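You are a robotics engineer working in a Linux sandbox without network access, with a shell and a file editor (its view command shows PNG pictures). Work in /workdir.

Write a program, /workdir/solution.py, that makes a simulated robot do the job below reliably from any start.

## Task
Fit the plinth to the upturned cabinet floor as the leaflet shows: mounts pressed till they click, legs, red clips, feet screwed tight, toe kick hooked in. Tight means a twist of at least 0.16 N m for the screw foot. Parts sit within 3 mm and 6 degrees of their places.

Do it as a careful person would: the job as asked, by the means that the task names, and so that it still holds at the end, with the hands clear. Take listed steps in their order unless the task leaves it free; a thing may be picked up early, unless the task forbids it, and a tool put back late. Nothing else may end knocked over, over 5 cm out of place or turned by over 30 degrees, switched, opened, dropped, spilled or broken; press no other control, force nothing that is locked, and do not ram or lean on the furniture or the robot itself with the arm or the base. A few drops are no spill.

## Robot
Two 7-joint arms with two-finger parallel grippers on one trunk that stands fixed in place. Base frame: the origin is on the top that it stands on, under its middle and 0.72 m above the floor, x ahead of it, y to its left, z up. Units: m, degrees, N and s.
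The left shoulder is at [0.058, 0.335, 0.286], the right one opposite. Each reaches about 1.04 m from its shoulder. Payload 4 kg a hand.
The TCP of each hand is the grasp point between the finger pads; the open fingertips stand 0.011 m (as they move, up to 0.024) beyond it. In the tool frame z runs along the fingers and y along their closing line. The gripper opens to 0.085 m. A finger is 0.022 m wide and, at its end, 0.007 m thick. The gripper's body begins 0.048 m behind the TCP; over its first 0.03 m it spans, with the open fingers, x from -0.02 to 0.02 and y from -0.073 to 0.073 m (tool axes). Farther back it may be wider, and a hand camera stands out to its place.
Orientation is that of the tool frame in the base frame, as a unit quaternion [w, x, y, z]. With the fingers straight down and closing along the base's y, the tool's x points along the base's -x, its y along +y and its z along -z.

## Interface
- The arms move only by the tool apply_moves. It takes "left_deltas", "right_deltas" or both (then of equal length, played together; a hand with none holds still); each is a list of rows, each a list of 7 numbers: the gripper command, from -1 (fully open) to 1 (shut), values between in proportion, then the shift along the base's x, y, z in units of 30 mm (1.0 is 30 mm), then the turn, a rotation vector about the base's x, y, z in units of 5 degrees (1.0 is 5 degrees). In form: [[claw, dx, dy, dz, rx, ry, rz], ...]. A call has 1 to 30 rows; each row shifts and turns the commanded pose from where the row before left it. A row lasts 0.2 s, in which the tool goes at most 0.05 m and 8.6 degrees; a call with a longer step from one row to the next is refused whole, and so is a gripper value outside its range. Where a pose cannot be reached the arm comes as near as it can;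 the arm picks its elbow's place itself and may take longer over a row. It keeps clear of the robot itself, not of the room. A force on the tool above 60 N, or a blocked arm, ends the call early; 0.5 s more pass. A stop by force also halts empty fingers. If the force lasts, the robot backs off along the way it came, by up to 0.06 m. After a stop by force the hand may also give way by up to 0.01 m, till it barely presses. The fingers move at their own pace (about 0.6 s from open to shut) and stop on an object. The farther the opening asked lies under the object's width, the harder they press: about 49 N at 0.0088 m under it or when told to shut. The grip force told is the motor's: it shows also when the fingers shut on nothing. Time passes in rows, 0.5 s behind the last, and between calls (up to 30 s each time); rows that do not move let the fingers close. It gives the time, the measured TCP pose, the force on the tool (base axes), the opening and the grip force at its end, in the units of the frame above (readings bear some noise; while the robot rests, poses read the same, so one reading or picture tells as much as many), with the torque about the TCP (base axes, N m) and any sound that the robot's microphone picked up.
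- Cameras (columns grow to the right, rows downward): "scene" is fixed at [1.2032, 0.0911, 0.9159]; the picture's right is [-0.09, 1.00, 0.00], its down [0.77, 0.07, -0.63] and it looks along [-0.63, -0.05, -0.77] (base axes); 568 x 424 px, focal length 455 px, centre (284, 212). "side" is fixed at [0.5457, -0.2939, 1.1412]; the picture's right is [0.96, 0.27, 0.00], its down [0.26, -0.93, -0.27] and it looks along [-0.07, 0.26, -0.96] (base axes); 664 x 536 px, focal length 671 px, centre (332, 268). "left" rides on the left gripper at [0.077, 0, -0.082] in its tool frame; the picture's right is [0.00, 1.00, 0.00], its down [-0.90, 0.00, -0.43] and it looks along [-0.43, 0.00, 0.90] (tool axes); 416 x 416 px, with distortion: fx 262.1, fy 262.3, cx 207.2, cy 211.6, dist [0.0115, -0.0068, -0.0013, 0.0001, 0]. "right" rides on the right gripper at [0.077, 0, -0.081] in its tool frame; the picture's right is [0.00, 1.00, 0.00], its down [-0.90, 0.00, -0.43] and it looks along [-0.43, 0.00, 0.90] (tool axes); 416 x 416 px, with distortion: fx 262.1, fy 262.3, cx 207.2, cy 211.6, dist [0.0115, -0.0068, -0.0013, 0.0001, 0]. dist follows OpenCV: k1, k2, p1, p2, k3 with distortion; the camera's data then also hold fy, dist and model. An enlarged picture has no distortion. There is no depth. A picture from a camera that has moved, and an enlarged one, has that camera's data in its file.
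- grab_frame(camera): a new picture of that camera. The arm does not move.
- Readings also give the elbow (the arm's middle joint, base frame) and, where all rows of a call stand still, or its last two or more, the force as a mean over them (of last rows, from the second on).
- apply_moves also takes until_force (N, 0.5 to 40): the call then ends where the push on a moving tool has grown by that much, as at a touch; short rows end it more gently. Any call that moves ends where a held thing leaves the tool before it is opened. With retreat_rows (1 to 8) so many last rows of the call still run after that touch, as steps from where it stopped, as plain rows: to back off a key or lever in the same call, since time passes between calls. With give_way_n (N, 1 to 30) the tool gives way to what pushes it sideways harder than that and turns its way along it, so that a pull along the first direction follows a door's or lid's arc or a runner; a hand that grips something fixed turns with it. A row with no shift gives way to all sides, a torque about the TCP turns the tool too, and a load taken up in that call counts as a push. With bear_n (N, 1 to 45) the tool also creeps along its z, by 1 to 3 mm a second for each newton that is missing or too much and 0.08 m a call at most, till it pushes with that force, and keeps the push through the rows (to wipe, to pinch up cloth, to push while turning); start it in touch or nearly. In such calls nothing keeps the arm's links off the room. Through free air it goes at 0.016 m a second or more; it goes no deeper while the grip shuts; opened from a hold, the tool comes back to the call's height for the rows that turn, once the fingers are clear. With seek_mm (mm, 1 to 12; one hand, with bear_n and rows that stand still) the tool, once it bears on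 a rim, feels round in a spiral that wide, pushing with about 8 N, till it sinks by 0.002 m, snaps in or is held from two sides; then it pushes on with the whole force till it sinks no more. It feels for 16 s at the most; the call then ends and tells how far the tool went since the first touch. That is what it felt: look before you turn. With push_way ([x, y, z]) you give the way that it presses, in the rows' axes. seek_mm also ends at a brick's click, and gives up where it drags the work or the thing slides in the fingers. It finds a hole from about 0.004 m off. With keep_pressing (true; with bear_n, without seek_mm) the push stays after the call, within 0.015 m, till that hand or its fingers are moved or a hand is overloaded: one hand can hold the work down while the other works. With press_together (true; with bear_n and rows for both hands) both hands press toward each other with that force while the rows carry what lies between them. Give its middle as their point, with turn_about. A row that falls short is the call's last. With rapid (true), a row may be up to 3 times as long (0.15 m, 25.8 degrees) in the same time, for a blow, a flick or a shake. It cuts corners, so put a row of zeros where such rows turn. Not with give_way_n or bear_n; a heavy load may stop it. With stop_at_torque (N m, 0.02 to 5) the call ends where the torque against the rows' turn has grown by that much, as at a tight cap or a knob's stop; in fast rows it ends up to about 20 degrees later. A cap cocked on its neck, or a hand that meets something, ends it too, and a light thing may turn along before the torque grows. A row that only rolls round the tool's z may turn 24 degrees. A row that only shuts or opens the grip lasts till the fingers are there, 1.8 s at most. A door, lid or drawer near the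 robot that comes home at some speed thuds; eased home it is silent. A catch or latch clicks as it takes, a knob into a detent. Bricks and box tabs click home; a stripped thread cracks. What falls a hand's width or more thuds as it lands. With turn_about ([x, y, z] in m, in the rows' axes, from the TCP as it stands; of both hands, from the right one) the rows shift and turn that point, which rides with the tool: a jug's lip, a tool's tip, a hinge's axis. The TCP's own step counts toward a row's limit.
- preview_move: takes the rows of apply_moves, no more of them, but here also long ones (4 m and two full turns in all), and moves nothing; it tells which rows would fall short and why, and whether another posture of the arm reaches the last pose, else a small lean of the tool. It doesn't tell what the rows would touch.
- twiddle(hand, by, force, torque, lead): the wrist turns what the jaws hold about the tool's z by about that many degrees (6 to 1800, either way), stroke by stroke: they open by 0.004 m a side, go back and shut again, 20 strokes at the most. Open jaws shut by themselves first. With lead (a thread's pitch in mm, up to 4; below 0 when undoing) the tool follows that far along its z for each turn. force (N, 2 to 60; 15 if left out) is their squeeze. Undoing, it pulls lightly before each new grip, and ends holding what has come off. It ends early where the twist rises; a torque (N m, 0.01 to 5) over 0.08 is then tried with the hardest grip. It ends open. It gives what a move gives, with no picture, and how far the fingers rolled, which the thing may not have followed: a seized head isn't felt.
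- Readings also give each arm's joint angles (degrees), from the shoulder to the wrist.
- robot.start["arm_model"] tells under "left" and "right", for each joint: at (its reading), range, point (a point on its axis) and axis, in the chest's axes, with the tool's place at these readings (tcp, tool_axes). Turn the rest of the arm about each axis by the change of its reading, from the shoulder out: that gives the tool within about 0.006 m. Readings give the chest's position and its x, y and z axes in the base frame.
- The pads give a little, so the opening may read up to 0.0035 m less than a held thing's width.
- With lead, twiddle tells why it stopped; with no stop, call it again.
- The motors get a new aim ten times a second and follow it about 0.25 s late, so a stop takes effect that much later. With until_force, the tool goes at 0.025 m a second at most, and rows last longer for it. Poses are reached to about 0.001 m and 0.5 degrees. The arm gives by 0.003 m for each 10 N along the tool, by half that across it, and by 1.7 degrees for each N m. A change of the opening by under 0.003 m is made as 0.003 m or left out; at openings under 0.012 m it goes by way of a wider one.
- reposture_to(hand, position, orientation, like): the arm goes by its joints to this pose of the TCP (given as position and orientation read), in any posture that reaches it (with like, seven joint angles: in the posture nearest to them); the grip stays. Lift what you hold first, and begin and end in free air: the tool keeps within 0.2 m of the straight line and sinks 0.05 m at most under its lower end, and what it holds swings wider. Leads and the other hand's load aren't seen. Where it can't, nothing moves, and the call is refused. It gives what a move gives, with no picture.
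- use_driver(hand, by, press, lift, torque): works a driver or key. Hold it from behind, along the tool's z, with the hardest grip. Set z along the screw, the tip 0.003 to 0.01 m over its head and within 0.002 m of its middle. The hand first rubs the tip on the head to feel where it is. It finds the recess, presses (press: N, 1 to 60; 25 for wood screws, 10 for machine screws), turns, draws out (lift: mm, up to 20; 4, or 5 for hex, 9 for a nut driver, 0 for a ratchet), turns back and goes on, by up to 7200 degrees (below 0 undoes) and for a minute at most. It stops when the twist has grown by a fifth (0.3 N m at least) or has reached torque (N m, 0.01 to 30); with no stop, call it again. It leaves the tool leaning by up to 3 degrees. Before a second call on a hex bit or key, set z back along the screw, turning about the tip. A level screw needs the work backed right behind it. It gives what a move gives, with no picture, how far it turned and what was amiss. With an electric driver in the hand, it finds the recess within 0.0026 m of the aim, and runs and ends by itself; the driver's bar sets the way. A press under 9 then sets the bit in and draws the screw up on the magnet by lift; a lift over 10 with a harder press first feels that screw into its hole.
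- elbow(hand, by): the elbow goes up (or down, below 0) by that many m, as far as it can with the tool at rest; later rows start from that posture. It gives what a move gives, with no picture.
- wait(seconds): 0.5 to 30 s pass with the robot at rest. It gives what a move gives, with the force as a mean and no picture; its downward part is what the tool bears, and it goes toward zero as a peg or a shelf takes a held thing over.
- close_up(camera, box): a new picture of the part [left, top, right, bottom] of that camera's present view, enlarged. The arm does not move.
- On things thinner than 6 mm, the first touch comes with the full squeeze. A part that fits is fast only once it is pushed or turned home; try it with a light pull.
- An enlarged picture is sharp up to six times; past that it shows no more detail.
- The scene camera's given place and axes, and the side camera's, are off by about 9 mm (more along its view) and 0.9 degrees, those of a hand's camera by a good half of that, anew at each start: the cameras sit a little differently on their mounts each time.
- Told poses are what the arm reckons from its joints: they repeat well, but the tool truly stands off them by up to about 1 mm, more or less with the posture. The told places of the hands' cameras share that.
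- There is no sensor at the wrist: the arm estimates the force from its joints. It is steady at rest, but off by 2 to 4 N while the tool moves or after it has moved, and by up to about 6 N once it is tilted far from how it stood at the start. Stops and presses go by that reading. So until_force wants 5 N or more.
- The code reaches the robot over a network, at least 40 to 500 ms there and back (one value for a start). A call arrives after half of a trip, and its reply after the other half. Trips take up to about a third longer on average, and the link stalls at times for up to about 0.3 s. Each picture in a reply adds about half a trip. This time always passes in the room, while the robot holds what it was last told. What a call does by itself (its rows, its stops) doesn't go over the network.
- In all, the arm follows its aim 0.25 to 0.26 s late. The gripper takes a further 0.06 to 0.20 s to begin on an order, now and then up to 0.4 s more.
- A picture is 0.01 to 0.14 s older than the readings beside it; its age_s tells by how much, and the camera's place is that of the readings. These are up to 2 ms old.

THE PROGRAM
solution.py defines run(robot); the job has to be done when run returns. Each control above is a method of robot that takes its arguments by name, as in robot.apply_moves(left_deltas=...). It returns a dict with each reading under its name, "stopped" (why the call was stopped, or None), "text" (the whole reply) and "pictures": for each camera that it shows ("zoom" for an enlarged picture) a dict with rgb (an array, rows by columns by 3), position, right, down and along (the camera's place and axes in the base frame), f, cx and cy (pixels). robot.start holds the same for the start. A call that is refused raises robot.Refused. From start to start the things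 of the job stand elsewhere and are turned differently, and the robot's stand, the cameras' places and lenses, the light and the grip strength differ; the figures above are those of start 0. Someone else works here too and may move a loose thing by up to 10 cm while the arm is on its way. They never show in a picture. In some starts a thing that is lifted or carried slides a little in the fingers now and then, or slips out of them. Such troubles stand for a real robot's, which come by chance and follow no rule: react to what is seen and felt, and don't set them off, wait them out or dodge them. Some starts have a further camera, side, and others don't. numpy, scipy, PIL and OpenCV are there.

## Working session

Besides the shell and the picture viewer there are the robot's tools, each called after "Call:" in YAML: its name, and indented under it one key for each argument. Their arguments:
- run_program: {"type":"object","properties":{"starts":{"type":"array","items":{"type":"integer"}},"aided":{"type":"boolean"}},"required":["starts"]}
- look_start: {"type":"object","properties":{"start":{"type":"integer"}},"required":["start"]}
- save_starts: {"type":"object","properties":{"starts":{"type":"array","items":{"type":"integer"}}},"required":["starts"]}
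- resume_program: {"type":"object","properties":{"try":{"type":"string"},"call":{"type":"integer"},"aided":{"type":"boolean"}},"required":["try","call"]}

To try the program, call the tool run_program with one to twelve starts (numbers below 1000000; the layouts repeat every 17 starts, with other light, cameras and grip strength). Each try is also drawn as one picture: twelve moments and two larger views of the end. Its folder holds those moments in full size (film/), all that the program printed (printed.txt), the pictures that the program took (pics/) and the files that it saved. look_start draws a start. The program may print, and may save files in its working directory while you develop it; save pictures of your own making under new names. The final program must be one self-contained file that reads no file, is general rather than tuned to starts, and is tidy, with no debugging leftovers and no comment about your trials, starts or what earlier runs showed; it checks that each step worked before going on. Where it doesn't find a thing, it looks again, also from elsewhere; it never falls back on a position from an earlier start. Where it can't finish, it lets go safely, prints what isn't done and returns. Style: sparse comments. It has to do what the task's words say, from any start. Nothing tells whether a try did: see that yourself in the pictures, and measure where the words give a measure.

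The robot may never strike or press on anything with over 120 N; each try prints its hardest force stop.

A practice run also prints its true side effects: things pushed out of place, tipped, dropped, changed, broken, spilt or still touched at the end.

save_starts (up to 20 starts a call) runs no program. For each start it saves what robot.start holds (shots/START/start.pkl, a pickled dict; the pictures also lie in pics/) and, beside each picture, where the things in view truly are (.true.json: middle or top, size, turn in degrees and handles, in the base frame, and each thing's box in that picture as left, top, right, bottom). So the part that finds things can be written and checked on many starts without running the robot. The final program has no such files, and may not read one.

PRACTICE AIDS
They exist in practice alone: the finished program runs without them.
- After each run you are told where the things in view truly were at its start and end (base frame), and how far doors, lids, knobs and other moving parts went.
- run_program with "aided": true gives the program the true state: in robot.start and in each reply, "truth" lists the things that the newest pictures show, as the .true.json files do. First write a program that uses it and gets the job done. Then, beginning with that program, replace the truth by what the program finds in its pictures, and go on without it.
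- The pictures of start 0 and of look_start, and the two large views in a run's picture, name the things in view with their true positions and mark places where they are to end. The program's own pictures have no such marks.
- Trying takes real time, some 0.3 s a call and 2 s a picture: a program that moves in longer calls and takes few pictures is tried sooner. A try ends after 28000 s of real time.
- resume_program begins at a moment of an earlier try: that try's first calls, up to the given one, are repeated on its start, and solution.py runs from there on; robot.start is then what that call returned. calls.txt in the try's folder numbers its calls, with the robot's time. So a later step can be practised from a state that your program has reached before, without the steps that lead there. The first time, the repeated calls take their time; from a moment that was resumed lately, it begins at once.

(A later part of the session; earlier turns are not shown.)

View /workdir/v/scene0.png

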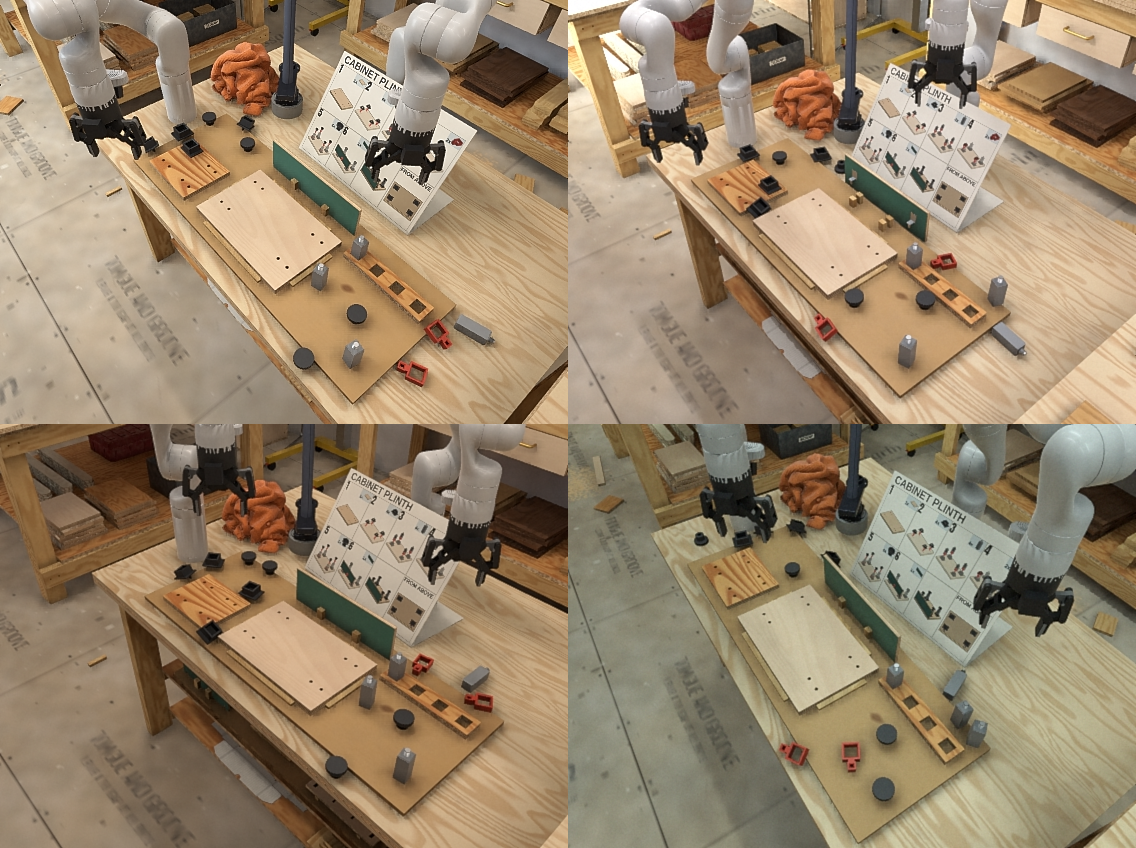

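View /workdir/v/scene1.png

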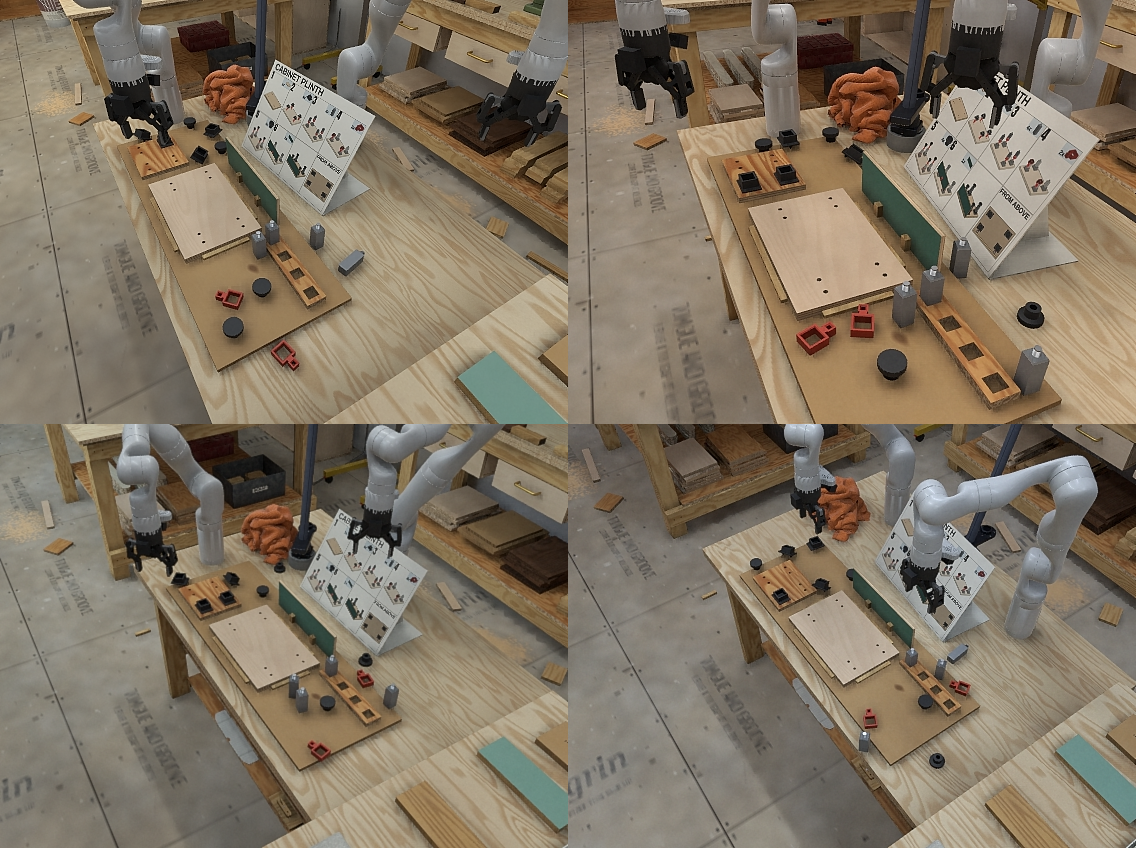

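View /workdir/v/scene2.png

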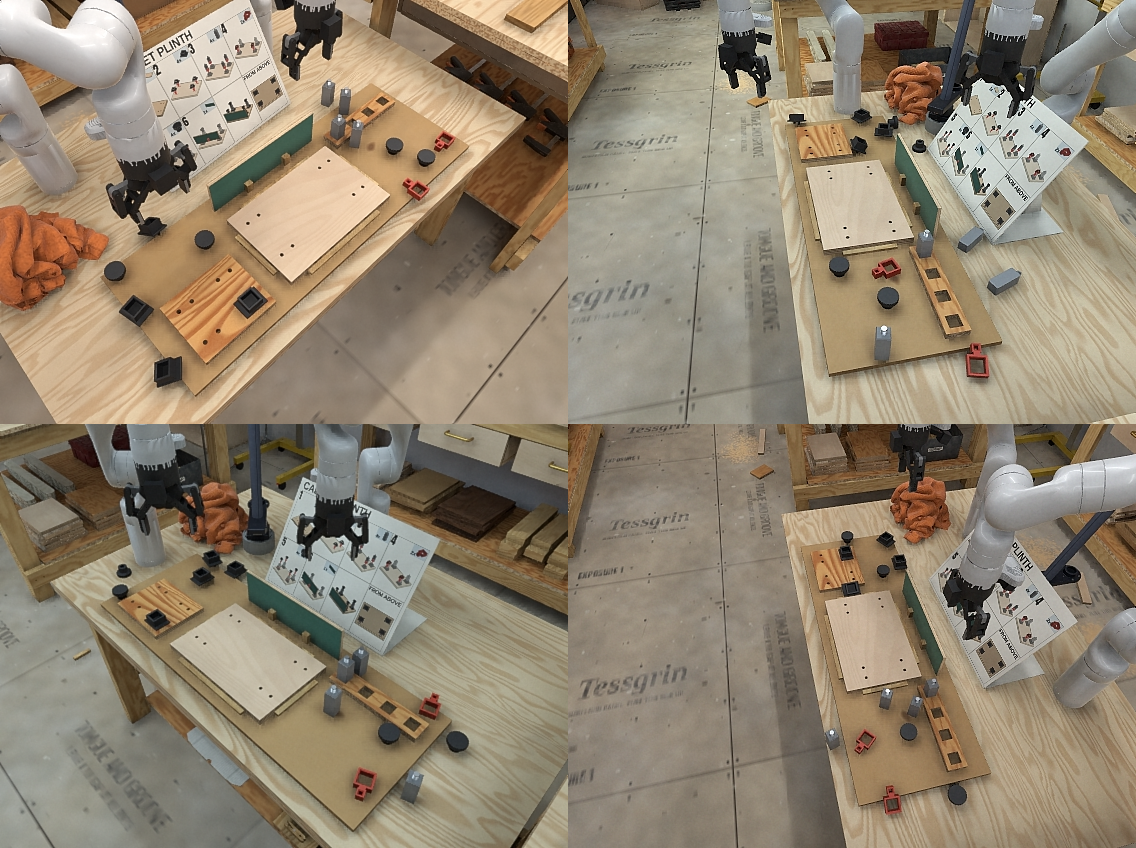

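View /workdir/v/scene3.png

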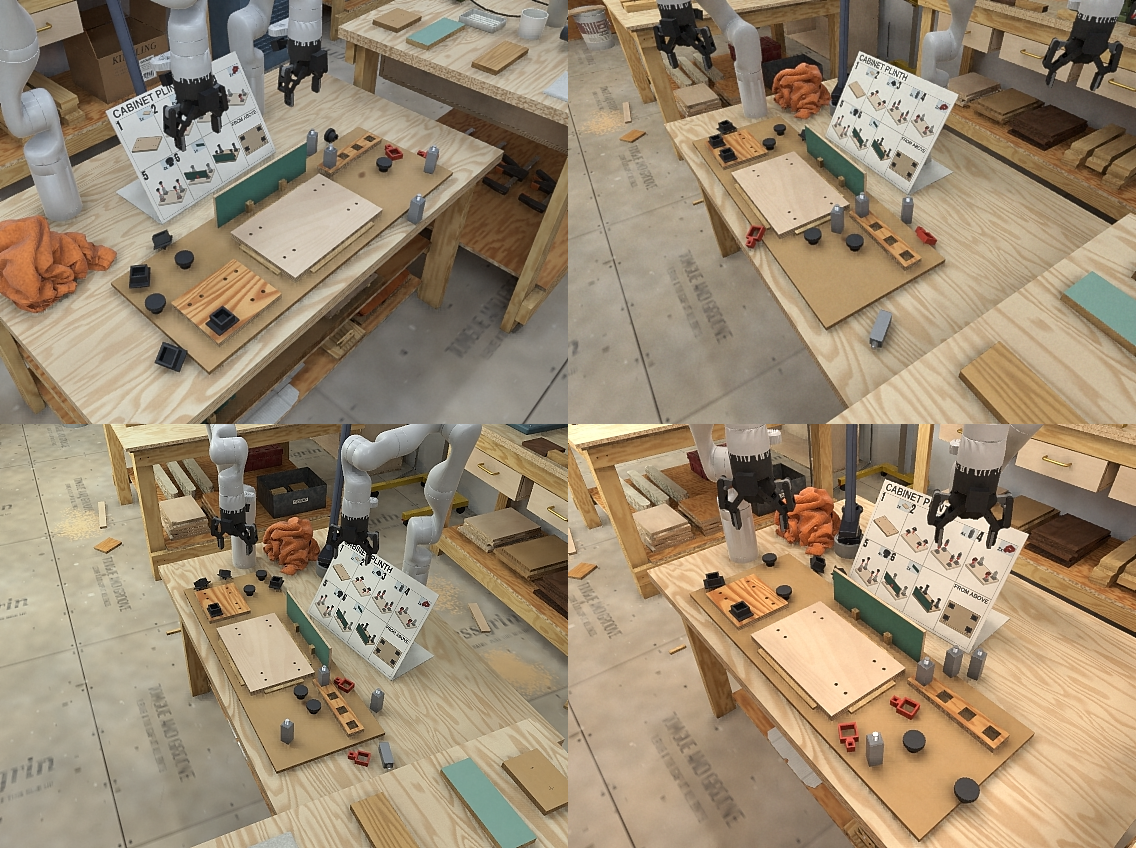

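```bash
cd /workdir; cat > tab.py <<'E'
import json,glob,pickle,sys
import numpy as np
for s in sys.argv[1:]:
    seen={}
    for f in glob.glob(f'shots/{s}/pics/*.true.json'):
        for t in json.load(open(f))['things']:
            seen[(t['name'],tuple(t['centre']))]=t
    d=pickle.load(open(f'shots/{s}/start.pkl','rb'))
    print('==',s,list(d['pictures']),d['left_position'],d['right_position'],d['chest position'], d['arm_model']['left']['point'][0], d['arm_model']['right']['point'][0])
    for k in sorted(seen):
        t=seen[k]; print('  ',t['name'][-8:].rjust(8),t['centre'],t['size'] if t['name'] in('toe kick',) else '',t['yaw'],t['tilt'],t['foot_top_z'],{a:b for a,b in t.items() if a not in('name','centre','size','yaw','tilt','foot_top_z','box')} or '')
E
python3 tab.py 0 1 2 3 4 5 6 7 8 9 10 11 12 13 14 15
```

```text
== 0 ['scene', 'right', 'left', 'side'] [0.534, 0.2676, 0.2612] [0.499, -0.3355, 0.2447] [-0.0001, -0.0, 0.2859] [0.06, 0.33, -0.1283] [0.06, -0.33, -0.1283]
   eg mount [0.113, -0.116, 0.023]  169.0 31 [-0.01, 0.057] 
   eg mount [0.18, -0.298, 0.032]  133.0 0 [0.014, 0.05] 
   eg mount [0.235, -0.38, 0.023]  -154.0 31 [-0.01, 0.057] 
   eg mount [0.247, -0.255, 0.034]  45.0 0 [0.016, 0.052] 
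    leaflet [0.265, 0.266, 0.133]  44.0 0 [0.0, 0.265] 
   rew foot [0.107, -0.231, 0.028]  160.0 0 [0.014, 0.042] 
   rew foot [0.214, -0.098, 0.028]  173.0 0 [0.014, 0.042] 
   rew foot [0.73, 0.209, 0.028]  102.0 0 [0.014, 0.042] 
   rew foot [0.832, 0.101, 0.014]  -74.0 0 [0.0, 0.028] 
   inth leg [0.569, 0.216, 0.056]  45.0 0 [0.014, 0.097] 
   inth leg [0.653, 0.126, 0.056]  151.0 0 [0.014, 0.097] 
   inth leg [0.736, 0.465, 0.013]  59.0 90 [0.0, 0.026] 
   inth leg [0.826, 0.198, 0.056]  126.0 0 [0.014, 0.097] 
   toe kick [0.383, 0.105, 0.063] [0.32, 0.026, 0.098] 45.0 0 [0.014, 0.112] 
   ick clip [0.754, 0.386, 0.016]  130.0 17 [0.0, 0.032] 
   ick clip [0.834, 0.321, 0.008]  -22.0 0 [0.0, 0.016] 
== 1 ['scene', 'right', 'left', 'side'] [0.388, 0.2471, 0.3615] [0.4995, -0.3346, 0.2447] [0.0001, -0.0, 0.2857] [0.06, 0.33, -0.1283] [0.06, -0.33, -0.1283]
   eg mount [0.143, -0.069, 0.019]  117.0 3 [-0.001, 0.039] 
   eg mount [0.175, -0.279, 0.032]  131.0 0 [0.014, 0.05] 
   eg mount [0.318, -0.184, 0.034]  45.0 0 [0.016, 0.052] 
   eg mount [0.409, -0.192, 0.03]  152.0 30 [0.004, 0.057] 
    leaflet [0.206, 0.235, 0.133]  47.0 0 [0.0, 0.265] 
   rew foot [0.182, -0.003, 0.014]  -56.0 180 [0.0, 0.028] 
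   rew foot [0.184, -0.184, 0.028]  -130.0 0 [0.014, 0.042] 
   rew foot [0.679, 0.245, 0.028]  -58.0 0 [0.014, 0.042] 
   rew foot [0.689, 0.088, 0.028]  118.0 0 [0.014, 0.042] 
   inth leg [0.569, 0.216, 0.056]  45.0 0 [0.014, 0.097] 
   inth leg [0.651, 0.401, 0.056]  -65.0 0 [0.014, 0.097] 
   inth leg [0.754, 0.426, 0.013]  132.0 90 [0.0, 0.026] 
   inth leg [0.831, 0.21, 0.056]  -26.0 0 [0.014, 0.097] 
   toe kick [0.353, 0.125, 0.049] [0.32, 0.026, 0.098] -134.0 0 [0.0, 0.098] 
   ick clip [0.548, 0.285, 0.022]  21.0 0 [0.014, 0.03] 
   ick clip [0.759, 0.031, 0.015]  -54.0 28 [0.0, 0.031] 
== 2 ['scene', 'right', 'left', 'side'] [0.519, 0.3122, 0.2596] [0.4256, -0.174, 0.3497] [0.0001, -0.0, 0.2857] [0.06, 0.33, -0.1283] [0.06, -0.33, -0.1283]
   eg mount [0.141, -0.255, 0.032]  -98.0 0 [0.014, 0.05] 
   eg mount [0.192, -0.329, 0.024]  56.0 26 [-0.006, 0.054] 
   eg mount [0.276, -0.135, 0.032]  60.0 0 [0.014, 0.05] 
   eg mount [0.443, -0.219, 0.03]  144.0 30 [0.004, 0.057] 
    leaflet [0.219, 0.208, 0.133]  39.0 0 [0.0, 0.265] 
   rew foot [0.117, -0.158, 0.028]  -139.0 0 [0.014, 0.042] 
   rew foot [0.161, -0.095, 0.028]  100.0 0 [0.014, 0.042] 
   rew foot [0.7, 0.219, 0.028]  45.0 0 [0.014, 0.042] 
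   rew foot [0.817, 0.081, 0.014]  -93.0 0 [0.0, 0.028] 
   inth leg [0.549, 0.402, 0.013]  -136.0 90 [0.0, 0.026] 
   inth leg [0.569, 0.216, 0.056]  45.0 0 [0.014, 0.097] 
   inth leg [0.646, 0.148, 0.056]  155.0 0 [0.014, 0.097] 
   inth leg [0.83, 0.205, 0.056]  55.0 0 [0.014, 0.097] 
   toe kick [0.383, 0.105, 0.063] [0.32, 0.026, 0.098] 45.0 0 [0.014, 0.112] 
   ick clip [0.526, 0.278, 0.022]  57.0 0 [0.014, 0.03] 
   ick clip [0.631, 0.387, 0.022]  -14.0 0 [0.014, 0.03] 
== 3 ['scene', 'right', 'left', 'side'] [0.5722, 0.4001, 0.2814] [0.4389, -0.1363, 0.2849] [-0.0, 0.0, 0.2856] [0.06, 0.33, -0.1283] [0.06, -0.33, -0.1283]
   eg mount [0.074, -0.157, 0.023]  118.0 31 [-0.01, 0.057] 
   eg mount [0.114, -0.251, 0.024]  52.0 29 [-0.009, 0.056] 
   eg mount [0.175, -0.292, 0.032]  -59.0 0 [0.014, 0.05] 
   eg mount [0.188, -0.022, 0.016]  -142.0 30 [-0.01, 0.043] 
   rew foot [0.174, -0.429, 0.014]  19.0 180 [0.0, 0.028] 
   rew foot [0.267, -0.111, 0.028]  -165.0 0 [0.014, 0.042] 
   rew foot [0.7, 0.219, 0.028]  45.0 0 [0.014, 0.042] 
   rew foot [0.812, 0.231, 0.028]  138.0 0 [0.014, 0.042] 
   inth leg [0.531, 0.355, 0.013]  -113.0 90 [0.0, 0.026] 
   inth leg [0.569, 0.216, 0.056]  45.0 0 [0.014, 0.097] 
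   inth leg [0.631, 0.365, 0.056]  130.0 0 [0.014, 0.097] 
   inth leg [0.668, 0.397, 0.056]  -98.0 0 [0.014, 0.097] 
   toe kick [0.383, 0.105, 0.063] [0.32, 0.026, 0.098] 45.0 0 [0.014, 0.112] 
   ick clip [0.757, 0.157, 0.022]  104.0 0 [0.014, 0.03] 
   ick clip [0.768, 0.038, 0.016]  -12.0 23 [-0.003, 0.035] 
   et floor [0.499, -0.011, 0.023]  45.0 0 [0.014, 0.032] 
== 4 ['scene', 'right', 'left', 'side'] [0.3607, 0.697, 0.2859] [0.5355, -0.0954, 0.2652] [0.0001, 0.0001, 0.2856] [0.06, 0.33, -0.1283] [0.06, -0.33, -0.1283]
   eg mount [0.145, -0.125, 0.032]  -11.0 0 [0.014, 0.05] 
   eg mount [0.232, -0.35, 0.03]  66.0 30 [0.004, 0.057] 
   eg mount [0.247, -0.255, 0.034]  45.0 0 [0.016, 0.052] 
   eg mount [0.284, -0.113, 0.03]  -176.0 30 [0.004, 0.057] 
   rew foot [0.115, -0.226, 0.028]  -24.0 0 [0.014, 0.042] 
   rew foot [0.228, -0.06, 0.028]  54.0 0 [0.014, 0.042] 
   rew foot [0.716, 0.233, 0.028]  -58.0 0 [0.014, 0.042] 
   rew foot [0.825, 0.206, 0.028]  165.0 0 [0.014, 0.042] 
   inth leg [0.535, 0.324, 0.042]  46.0 0 [0.0, 0.083] 
   inth leg [0.569, 0.216, 0.056]  45.0 0 [0.014, 0.097] 
   inth leg [0.57, 0.422, 0.013]  -31.0 90 [0.0, 0.026] 
   inth leg [0.612, 0.194, 0.056]  43.0 0 [0.014, 0.097] 
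   toe kick [0.383, 0.105, 0.063] [0.32, 0.026, 0.098] 45.0 0 [0.014, 0.112] 
   ick clip [0.754, 0.167, 0.022]  -2.0 0 [0.014, 0.03] 
   ick clip [0.844, 0.326, 0.008]  147.0 0 [0.0, 0.016] 
   et floor [0.499, -0.011, 0.023]  45.0 0 [0.014, 0.032] 
== 5 ['scene', 'right', 'left', 'side'] [0.4126, 0.2033, 0.2904] [0.4991, -0.3348, 0.2445] [0.0001, -0.0003, 0.2858] [0.06, 0.33, -0.1283] [0.06, -0.33, -0.1283]
   eg mount [0.148, -0.088, 0.023]  89.0 31 [-0.01, 0.057] 
   eg mount [0.153, -0.265, 0.032]  -134.0 0 [0.014, 0.05] 
   eg mount [0.318, -0.184, 0.034]  45.0 0 [0.016, 0.052] 
   eg mount [0.378, -0.244, 0.034]  45.0 0 [0.016, 0.052] 
    leaflet [0.228, 0.239, 0.133]  39.0 0 [0.0, 0.265] 
   rew foot [0.083, -0.179, 0.028]  -176.0 0 [0.014, 0.042] 
   rew foot [0.207, -0.305, 0.028]  -7.0 0 [0.014, 0.042] 
   rew foot [0.521, 0.377, 0.014]  -143.0 180 [0.0, 0.028] 
   rew foot [0.725, 0.2, 0.028]  -153.0 0 [0.014, 0.042] 
   inth leg [0.457, 0.24, 0.042]  116.0 0 [0.0, 0.083] 
   inth leg [0.569, 0.216, 0.056]  45.0 0 [0.014, 0.097] 
   inth leg [0.621, 0.185, 0.056]  139.0 0 [0.014, 0.097] 
   inth leg [0.675, 0.385, 0.056]  40.0 0 [0.014, 0.097] 
   toe kick [0.383, 0.105, 0.063] [0.32, 0.026, 0.098] 45.0 0 [0.014, 0.112] 
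   ick clip [0.651, 0.127, 0.022]  -71.0 0 [0.014, 0.03] 
   ick clip [0.708, 0.076, 0.022]  -119.0 0 [0.014, 0.03] 
== 6 ['scene', 'right', 'left', 'side'] [0.3679, 0.2765, 0.3306] [0.4988, -0.3354, 0.2439] [0.0002, -0.0001, 0.2858] [0.06, 0.33, -0.1283] [0.06, -0.33, -0.1283]
   eg mount [0.206, -0.206, 0.03]  -136.0 30 [0.004, 0.057] 
   eg mount [0.257, -0.376, 0.032]  94.0 0 [0.014, 0.05] 
   eg mount [0.318, -0.184, 0.034]  45.0 0 [0.016, 0.052] 
   eg mount [0.378, -0.244, 0.034]  45.0 0 [0.016, 0.052] 
    leaflet [0.222, 0.245, 0.133]  47.0 0 [0.0, 0.265] 
   rew foot [0.066, -0.069, 0.014]  -57.0 180 [0.0, 0.028] 
   rew foot [0.245, -0.081, 0.028]  -61.0 0 [0.014, 0.042] 
   rew foot [0.468, 0.305, 0.014]  120.0 180 [0.0, 0.028] 
   rew foot [0.69, 0.229, 0.028]  108.0 0 [0.014, 0.042] 
   inth leg [0.569, 0.216, 0.056]  45.0 0 [0.014, 0.097] 
   inth leg [0.636, 0.395, 0.056]  -132.0 0 [0.014, 0.097] 
   inth leg [0.669, 0.129, 0.056]  97.0 0 [0.014, 0.097] 
   inth leg [0.713, 0.162, 0.056]  33.0 0 [0.014, 0.097] 
   toe kick [0.383, 0.105, 0.063] [0.32, 0.026, 0.098] 45.0 0 [0.014, 0.112] 
   ick clip [0.558, 0.311, 0.022]  -54.0 0 [0.014, 0.03] 
   ick clip [0.843, 0.234, 0.022]  -31.0 0 [0.014, 0.03] 
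== 7 ['scene', 'right', 'left', 'side'] [0.4681, 0.2754, 0.3547] [0.4978, -0.2182, 0.2766] [0.0, -0.0001, 0.2858] [0.06, 0.33, -0.1283] [0.06, -0.33, -0.1283]
   eg mount [0.406, -0.358, 0.032]  -8.0 0 [0.014, 0.05] 
   eg mount [0.499, -0.173, 0.03]  118.0 30 [0.004, 0.057] 
   eg mount [0.508, -0.383, 0.03]  121.0 30 [0.004, 0.057] 
   eg mount [0.64, -0.205, 0.034]  90.0 0 [0.016, 0.052] 
   ig board [0.535, 0.045, 0.021]  90.0 0 [0.0, 0.042] 
   rew foot [0.385, -0.153, 0.028]  -9.0 0 [0.014, 0.042] 
   rew foot [0.505, 0.392, 0.028]  -179.0 0 [0.014, 0.042] 
   rew foot [0.585, 0.546, 0.014]  -164.0 180 [0.0, 0.028] 
   rew foot [0.633, -0.389, 0.028]  -1.0 0 [0.014, 0.042] 
   inth leg [0.294, 0.302, 0.013]  -95.0 90 [0.0, 0.026] 
   inth leg [0.403, 0.336, 0.056]  -56.0 0 [0.014, 0.097] 
   inth leg [0.45, 0.255, 0.056]  90.0 0 [0.014, 0.097] 
   inth leg [0.726, 0.397, 0.042]  -137.0 0 [0.0, 0.083] 
   toe kick [0.396, 0.045, 0.063] [0.32, 0.026, 0.098] 90.0 0 [0.014, 0.112] 
   ick clip [0.383, 0.404, 0.022]  29.0 0 [0.014, 0.03] 
   ick clip [0.665, 0.338, 0.022]  -28.0 0 [0.014, 0.03] 
== 8 ['scene', 'right', 'left', 'side'] [0.4289, 0.1655, 0.2887] [0.4841, -0.2476, 0.2658] [-0.0001, -0.0, 0.2857] [0.06, 0.33, -0.1283] [0.06, -0.33, -0.1283]
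   eg mount [0.351, -0.248, 0.023]  -157.0 31 [-0.01, 0.057] 
   eg mount [0.495, -0.381, 0.032]  -167.0 0 [0.014, 0.05] 
   eg mount [0.634, -0.405, 0.024]  -123.0 26 [-0.006, 0.054] 
   eg mount [0.64, -0.205, 0.034]  90.0 0 [0.016, 0.052] 
   rew foot [0.395, -0.365, 0.028]  -111.0 0 [0.014, 0.042] 
   rew foot [0.464, -0.183, 0.028]  110.0 0 [0.014, 0.042] 
   rew foot [0.576, 0.328, 0.028]  -164.0 0 [0.014, 0.042] 
   rew foot [0.654, 0.354, 0.028]  32.0 0 [0.014, 0.042] 
   inth leg [0.333, 0.344, 0.042]  -165.0 0 [0.0, 0.083] 
   inth leg [0.395, 0.341, 0.056]  -137.0 0 [0.014, 0.097] 
   inth leg [0.45, 0.255, 0.056]  90.0 0 [0.014, 0.097] 
   inth leg [0.494, 0.275, 0.056]  -147.0 0 [0.014, 0.097] 
   toe kick [0.396, 0.045, 0.063] [0.32, 0.026, 0.098] 90.0 0 [0.014, 0.112] 
   ick clip [0.649, 0.436, 0.022]  6.0 0 [0.014, 0.03] 
   ick clip [0.689, 0.269, 0.022]  -89.0 0 [0.014, 0.03] 
   et floor [0.56, 0.045, 0.023]  90.0 0 [0.014, 0.032] 
== 9 ['scene', 'right', 'left', 'side'] [0.3947, 0.2371, 0.3184] [0.4995, -0.3356, 0.2445] [-0.0, 0.0, 0.2859] [0.06, 0.33, -0.1283] [0.06, -0.33, -0.1283]
   eg mount [0.13, -0.223, 0.032]  -12.0 0 [0.014, 0.05] 
   eg mount [0.169, -0.118, 0.032]  117.0 0 [0.014, 0.05] 
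   eg mount [0.253, -0.398, 0.023]  71.0 31 [-0.01, 0.057] 
   eg mount [0.281, -0.14, 0.03]  44.0 30 [0.004, 0.057] 
    leaflet [0.217, 0.241, 0.133]  47.0 0 [0.0, 0.265] 
   rew foot [0.09, -0.13, 0.021]  -135.0 90 [-0.009, 0.051] 
   rew foot [0.154, 0.001, 0.014]  177.0 180 [0.0, 0.028] 
   rew foot [0.708, 0.086, 0.028]  138.0 0 [0.014, 0.042] 
   rew foot [0.722, 0.213, 0.028]  -100.0 0 [0.014, 0.042] 
   inth leg [0.445, 0.285, 0.013]  78.0 90 [0.0, 0.026] 
   inth leg [0.527, 0.392, 0.013]  -115.0 90 [0.0, 0.026] 
   inth leg [0.569, 0.216, 0.056]  45.0 0 [0.014, 0.097] 
   inth leg [0.825, 0.26, 0.056]  31.0 0 [0.014, 0.097] 
   toe kick [0.383, 0.105, 0.063] [0.32, 0.026, 0.098] 45.0 0 [0.014, 0.112] 
   ick clip [0.652, 0.167, 0.022]  60.0 0 [0.014, 0.03] 
   ick clip [0.741, 0.408, 0.015]  -61.0 15 [0.0, 0.03] 
== 10 ['scene', 'right', 'left', 'side'] [0.4224, 0.1824, 0.2594] [0.4359, -0.1468, 0.3359] [0.0, 0.0, 0.2858] [0.06, 0.33, -0.1283] [0.06, -0.33, -0.1283]
   eg mount [0.112, -0.133, 0.032]  31.0 0 [0.014, 0.05] 
   eg mount [0.15, -0.061, 0.019]  -41.0 3 [-0.001, 0.038] 
   eg mount [0.198, -0.151, 0.032]  133.0 0 [0.014, 0.05] 
   eg mount [0.378, -0.244, 0.034]  45.0 0 [0.016, 0.052] 
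    leaflet [0.263, 0.239, 0.133]  44.0 0 [0.0, 0.265] 
   rew foot [0.138, -0.393, 0.014]  -21.0 180 [0.0, 0.028] 
   rew foot [0.26, -0.366, 0.028]  46.0 0 [0.014, 0.042] 
   rew foot [0.723, 0.29, 0.028]  -120.0 0 [0.014, 0.042] 
   rew foot [0.733, 0.428, 0.014]  112.0 0 [0.0, 0.028] 
   inth leg [0.543, 0.25, 0.056]  -49.0 0 [0.014, 0.097] 
   inth leg [0.569, 0.216, 0.056]  45.0 0 [0.014, 0.097] 
   inth leg [0.652, 0.181, 0.056]  53.0 0 [0.014, 0.097] 
   inth leg [0.839, 0.314, 0.042]  63.0 0 [0.0, 0.083] 
   toe kick [0.383, 0.105, 0.063] [0.32, 0.026, 0.098] 45.0 0 [0.014, 0.112] 
   ick clip [0.643, 0.396, 0.022]  -120.0 0 [0.014, 0.03] 
   ick clip [0.827, 0.228, 0.022]  67.0 0 [0.014, 0.03] 
== 11 ['scene', 'right', 'left', 'side'] [0.4102, 0.2081, 0.2854] [0.4102, -0.2085, 0.3636] [-0.0, -0.0, 0.2857] [0.06, 0.33, -0.1283] [0.06, -0.33, -0.1283]
   eg mount [0.387, -0.226, 0.032]  87.0 0 [0.014, 0.05] 
   eg mount [0.401, -0.343, 0.032]  123.0 0 [0.014, 0.05] 
   eg mount [0.555, -0.305, 0.034]  90.0 0 [0.016, 0.052] 
   eg mount [0.573, -0.148, 0.03]  2.0 30 [0.004, 0.057] 
    leaflet [0.202, 0.054, 0.133]  92.0 0 [0.0, 0.265] 
   rew foot [0.452, -0.198, 0.028]  -158.0 0 [0.014, 0.042] 
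   rew foot [0.473, 0.515, 0.014]  -28.0 0 [0.0, 0.028] 
   rew foot [0.532, -0.386, 0.028]  118.0 0 [0.014, 0.042] 
   rew foot [0.54, 0.35, 0.028]  90.0 0 [0.014, 0.042] 
   inth leg [0.45, 0.255, 0.056]  90.0 0 [0.014, 0.097] 
   inth leg [0.507, 0.294, 0.056]  -37.0 0 [0.014, 0.097] 
   inth leg [0.573, 0.257, 0.056]  -33.0 0 [0.014, 0.097] 
   inth leg [0.729, 0.326, 0.042]  105.0 0 [0.0, 0.083] 
   toe kick [0.396, 0.045, 0.063] [0.32, 0.026, 0.098] 90.0 0 [0.014, 0.112] 
   ick clip [0.624, 0.489, 0.021]  -3.0 27 [0.0, 0.041] 
   ick clip [0.654, 0.347, 0.022]  131.0 0 [0.014, 0.03] 
== 12 ['scene', 'right', 'left', 'side'] [0.4327, 0.1554, 0.2807] [0.4316, -0.1586, 0.3126] [-0.0, -0.0001, 0.2859] [0.06, 0.33, -0.1283] [0.06, -0.33, -0.1283]
   eg mount [0.356, -0.24, 0.023]  -38.0 31 [-0.01, 0.057] 
   eg mount [0.418, -0.348, 0.032]  -38.0 0 [0.014, 0.05] 
   eg mount [0.621, -0.425, 0.016]  21.0 30 [-0.01, 0.043] 
   eg mount [0.64, -0.305, 0.034]  90.0 0 [0.016, 0.052] 
   rew foot [0.356, 0.378, 0.021]  89.0 90 [-0.009, 0.051] 
   rew foot [0.449, -0.248, 0.028]  -15.0 0 [0.014, 0.042] 
   rew foot [0.506, -0.371, 0.028]  93.0 0 [0.014, 0.042] 
   rew foot [0.556, 0.359, 0.028]  -149.0 0 [0.014, 0.042] 
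   inth leg [0.352, 0.293, 0.042]  -64.0 0 [0.0, 0.083] 
   inth leg [0.45, 0.255, 0.056]  90.0 0 [0.014, 0.097] 
   inth leg [0.65, 0.442, 0.056]  -164.0 0 [0.014, 0.097] 
   inth leg [0.729, 0.256, 0.042]  -1.0 0 [0.0, 0.083] 
   toe kick [0.396, 0.045, 0.063] [0.32, 0.026, 0.098] 90.0 0 [0.014, 0.112] 
   ick clip [0.53, 0.435, 0.022]  -114.0 0 [0.014, 0.03] 
   ick clip [0.604, 0.504, 0.008]  -76.0 0 [0.0, 0.016] 
   et floor [0.56, 0.045, 0.023]  90.0 0 [0.014, 0.032] 
== 13 ['scene', 'right', 'left', 'side'] [0.4296, 0.6275, 0.3409] [0.4577, -0.2934, 0.3343] [-0.0001, -0.0, 0.2856] [0.06, 0.33, -0.1283] [0.06, -0.33, -0.1283]
   eg mount [0.237, -0.071, 0.024]  141.0 26 [-0.005, 0.053] 
   eg mount [0.241, -0.364, 0.032]  145.0 0 [0.014, 0.05] 
   eg mount [0.343, -0.35, 0.034]  45.0 0 [0.016, 0.052] 
   eg mount [0.414, -0.279, 0.034]  45.0 0 [0.016, 0.052] 
   rew foot [0.22, -0.175, 0.028]  -26.0 0 [0.014, 0.042] 
   rew foot [0.317, -0.177, 0.028]  -155.0 0 [0.014, 0.042] 
   rew foot [0.712, 0.077, 0.028]  79.0 0 [0.014, 0.042] 
   rew foot [0.715, 0.182, 0.028]  129.0 0 [0.014, 0.042] 
   inth leg [0.578, 0.295, 0.042]  -169.0 0 [0.0, 0.083] 
   inth leg [0.605, 0.18, 0.056]  45.0 0 [0.014, 0.097] 
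   inth leg [0.661, 0.128, 0.056]  -7.0 0 [0.014, 0.097] 
   inth leg [0.93, 0.273, 0.013]  -100.0 90 [0.0, 0.026] 
   toe kick [0.418, 0.07, 0.063] [0.32, 0.026, 0.098] 45.0 0 [0.014, 0.112] 
   ick clip [0.643, 0.346, 0.017]  -58.0 33 [-0.002, 0.036] 
   ick clip [0.727, -0.072, 0.017]  80.0 20 [-0.002, 0.036] 
   et floor [0.534, -0.046, 0.023]  45.0 0 [0.014, 0.032] 
== 14 ['scene', 'right', 'left', 'side'] [0.4199, 0.1868, 0.3642] [0.4226, -0.1802, 0.3131] [-0.0, -0.0002, 0.2857] [0.06, 0.33, -0.1283] [0.06, -0.33, -0.1283]
   eg mount [0.182, -0.144, 0.032]  4.0 0 [0.014, 0.05] 
   eg mount [0.193, -0.35, 0.023]  44.0 31 [-0.01, 0.057] 
   eg mount [0.288, -0.396, 0.03]  163.0 30 [0.004, 0.057] 
   eg mount [0.414, -0.279, 0.034]  45.0 0 [0.016, 0.052] 
    leaflet [0.302, 0.238, 0.133]  58.0 0 [0.0, 0.265] 
   rew foot [0.155, -0.216, 0.028]  133.0 0 [0.014, 0.042] 
   rew foot [0.259, -0.218, 0.028]  73.0 0 [0.014, 0.042] 
   rew foot [0.669, 0.132, 0.028]  -40.0 0 [0.014, 0.042] 
   rew foot [0.709, 0.186, 0.028]  -150.0 0 [0.014, 0.042] 
   inth leg [0.605, 0.18, 0.056]  45.0 0 [0.014, 0.097] 
   inth leg [0.623, 0.35, 0.042]  -24.0 0 [0.0, 0.083] 
   inth leg [0.792, 0.422, 0.013]  117.0 90 [0.0, 0.026] 
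   inth leg [0.837, 0.154, 0.056]  -103.0 0 [0.014, 0.097] 
   toe kick [0.418, 0.07, 0.063] [0.32, 0.026, 0.098] 45.0 0 [0.014, 0.112] 
   ick clip [0.581, 0.236, 0.022]  -18.0 0 [0.014, 0.03] 
   ick clip [0.817, 0.353, 0.008]  4.0 0 [0.0, 0.016] 
== 15 ['scene', 'right', 'left', 'side'] [0.4753, 0.2637, 0.321] [0.4386, -0.1385, 0.317] [0.0002, -0.0, 0.2858] [0.06, 0.33, -0.1283] [0.06, -0.33, -0.1283]
   eg mount [0.115, -0.087, 0.016]  -168.0 30 [-0.01, 0.043] 
   eg mount [0.18, -0.017, 0.021]  25.0 102 [-0.004, 0.047] 
   eg mount [0.25, -0.359, 0.032]  -63.0 0 [0.014, 0.05] 
   eg mount [0.378, -0.244, 0.034]  45.0 0 [0.016, 0.052] 
   rew foot [0.124, -0.229, 0.028]  155.0 0 [0.014, 0.042] 
   rew foot [0.284, -0.152, 0.028]  134.0 0 [0.014, 0.042] 
   rew foot [0.733, 0.192, 0.028]  -152.0 0 [0.014, 0.042] 
   rew foot [0.826, 0.281, 0.028]  119.0 0 [0.014, 0.042] 
   inth leg [0.517, 0.334, 0.042]  60.0 0 [0.0, 0.083] 
   inth leg [0.528, 0.279, 0.056]  130.0 0 [0.014, 0.097] 
   inth leg [0.569, 0.216, 0.056]  45.0 0 [0.014, 0.097] 
   inth leg [0.768, 0.119, 0.056]  -161.0 0 [0.014, 0.097] 
   toe kick [0.383, 0.105, 0.063] [0.32, 0.026, 0.098] 45.0 0 [0.014, 0.112] 
   ick clip [0.638, 0.173, 0.022]  -29.0 0 [0.014, 0.03] 
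   ick clip [0.726, 0.068, 0.022]  104.0 0 [0.014, 0.03] 
   et floor [0.499, -0.011, 0.023]  45.0 0 [0.014, 0.032] 
```

```bash
cd /workdir; cat > solution.py <<'E'
import numpy as np
from PIL import Image
def run(robot):
    for i,b in enumerate([[110,0,250,110],[230,0,390,110],[140,100,270,215],[250,60,390,180],[110,0,390,215]]):
        r=robot.close_up(camera='side',box=b)
        p=r['pictures']['zoom']
        print(r['text'],{k:(v if k!='rgb' else v.shape) for k,v in p.items()})
    r=robot.close_up(camera='scene',box=[300,50,480,240])
    print(dir(robot))
E
```

```text
(no output)
```

Call:
run_program:
  starts: [0]

```text
start 0: the program ran to its end; ended at 1 s after 6 calls; force stops 0; side effects: none; picture: runs/002_start0/film.png
truly, at the start (base frame, m): square plinth leg middle [0.569, 0.216, 0.056], turned 45.0 degrees; square plinth leg middle [0.736, 0.465, 0.013], turned 59.0 degrees; square plinth leg middle [0.826, 0.198, 0.056], turned 126.0 degrees; square plinth leg middle [0.653, 0.126, 0.056], turned 151.0 degrees; toe kick clip middle [0.834, 0.321, 0.008], turned -22.0 degrees; toe kick clip middle [0.754, 0.386, 0.016], turned 130.0 degrees; toe kick middle [0.383, 0.105, 0.063], turned 45.0 degrees; leg mount middle [0.18, -0.298, 0.032], turned 133.0 degrees; leg mount middle [0.235, -0.38, 0.023], turned -154.0 degrees; leg mount middle [0.247, -0.255, 0.034], turned 45.0 degrees; leg mount middle [0.113, -0.116, 0.023], turned 169.0 degrees; screw foot middle [0.107, -0.231, 0.028], turned 160.0 degrees; screw foot middle [0.214, -0.098, 0.028], turned 173.0 degrees; screw foot middle [0.73, 0.209, 0.028], turned 102.0 degrees; screw foot middle [0.832, 0.101, 0.014], turned -74.0 degrees; plinth leaflet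 middle [0.265, 0.266, 0.133], turned 44.0 degrees
truly, at the end (base frame, m): square plinth leg middle [0.569, 0.216, 0.056], turned 45.0 degrees; square plinth leg middle [0.736, 0.465, 0.013], turned 59.0 degrees; square plinth leg middle [0.826, 0.198, 0.056], turned 126.0 degrees; square plinth leg middle [0.653, 0.126, 0.056], turned 151.0 degrees; toe kick clip middle [0.834, 0.321, 0.008], turned -22.0 degrees; toe kick clip middle [0.754, 0.386, 0.016], turned 130.0 degrees; toe kick middle [0.383, 0.105, 0.063], turned 45.0 degrees; leg mount middle [0.18, -0.298, 0.032], turned 133.0 degrees; leg mount middle [0.235, -0.38, 0.023], turned -154.0 degrees; leg mount middle [0.247, -0.255, 0.034], turned 45.0 degrees; leg mount middle [0.113, -0.116, 0.023], turned 169.0 degrees; screw foot middle [0.107, -0.231, 0.028], turned 160.0 degrees; screw foot middle [0.214, -0.098, 0.028], turned 173.0 degrees; screw foot middle [0.73, 0.209, 0.028], turned 102.0 degrees; screw foot middle [0.832, 0.101, 0.014], turned -74.0 degrees; plinth leaflet middle [0.265, 0.266, 0.133], turned 44.0 degrees
4.74 times; it has an f, cx and cy of its own {'position': array([ 0.5457, -0.2939,  1.1412]), 'right': array([0.9622, 0.2722, 0.    ]), 'down': array([ 0.262 , -0.9262, -0.2712]), 'along': array([-0.0738,  0.2609, -0.9625]), 'f': 3183.6, 'cx': 1052.9, 'cy': 1271.1, 'age_s': 0.04, 'rgb': (536, 664, 3)}
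4.15 times; it has an f, cx and cy of its own {'position': array([ 0.5457, -0.2939,  1.1412]), 'right': array([0.9622, 0.2722, 0.    ]), 'down': array([ 0.262 , -0.9262, -0.2712]), 'along': array([-0.0738,  0.2609, -0.9625]), 'f': 2785.6, 'cx': 423.3, 'cy': 1112.2, 'age_s': 0.029, 'rgb': (536, 664, 3)}
4.66 times; it has an f, cx and cy of its own {'position': array([ 0.5457, -0.2939,  1.1412]), 'right': array([0.9622, 0.2722, 0.    ]), 'down': array([ 0.262 , -0.9262, -0.2712]), 'along': array([-0.0738,  0.2609, -0.9625]), 'f': 3128.5, 'cx': 923.9, 'cy': 783.0, 'age_s': 0.042, 'rgb': (536, 664, 3)}
4.47 times; it has an f, cx and cy of its own {'position': array([ 0.5457, -0.2939,  1.1412]), 'right': array([0.9622, 0.2722, 0.    ]), 'down': array([ 0.262 , -0.9262, -0.2712]), 'along': array([-0.0738,  0.2609, -0.9625]), 'f': 2998.2, 'cx': 385.6, 'cy': 929.1, 'age_s': 0.055, 'rgb': (536, 664, 3)}
2.37 times; it has an f, cx and cy of its own {'position': array([ 0.5457, -0.2939,  1.1412]), 'right': array([0.9622, 0.2722, 0.    ]), 'down': array([ 0.262 , -0.9262, -0.2712]), 'along': array([-0.0738,  0.2609, -0.9625]), 'f': 1591.8, 'cx': 526.5, 'cy': 635.5, 'age_s': 0.044, 'rgb': (536, 664, 3)}
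['Refused', '__class__', '__delattr__', '__dict__', '__dir__', '__doc__', '__eq__', '__firstlineno__', '__format__', '__ge__', '__getattr__', '__getattribute__', '__getstate__', '__gt__', '__hash__', '__init__', '__init_subclass__', '__le__', '__lt__', '__module__', '__ne__', '__new__', '__reduce__', '__reduce_ex__', '__repr__', '__setattr__', '__sizeof__', '__static_attributes__', '__str__', '__subclasshook__', '__weakref__', '_answer', '_n', 'start']
```

```bash
cd /workdir; ls -R runs/002_start0 | head -50; cat runs/002_start0/calls.txt
```

```text
runs/002_start0:
calls.txt
film
film.png
pics
printed.txt
solution.py

runs/002_start0/film:
00_0s.png
01_0s.png
02_0s.png
03_0s.png
04_0s.png
05_0s.png
06_1s.png
07_1s.png
08_1s.png
09_1s.png
10_1s.png
11_1s.png

runs/002_start0/pics:
000_left.json
000_left.png
000_right.json
000_right.png
000_scene.json
000_scene.png
000_side.json
000_side.png
001_zoom.json
001_zoom.png
002_zoom.json
002_zoom.png
003_zoom.json
003_zoom.png
004_zoom.json
004_zoom.png
005_zoom.json
005_zoom.png
006_zoom.json
006_zoom.png
1 0.1 s close_up
2 0.3 s close_up
3 0.5 s close_up
4 0.6 s close_up
5 0.8 s close_up
6 1.0 s close_up
```

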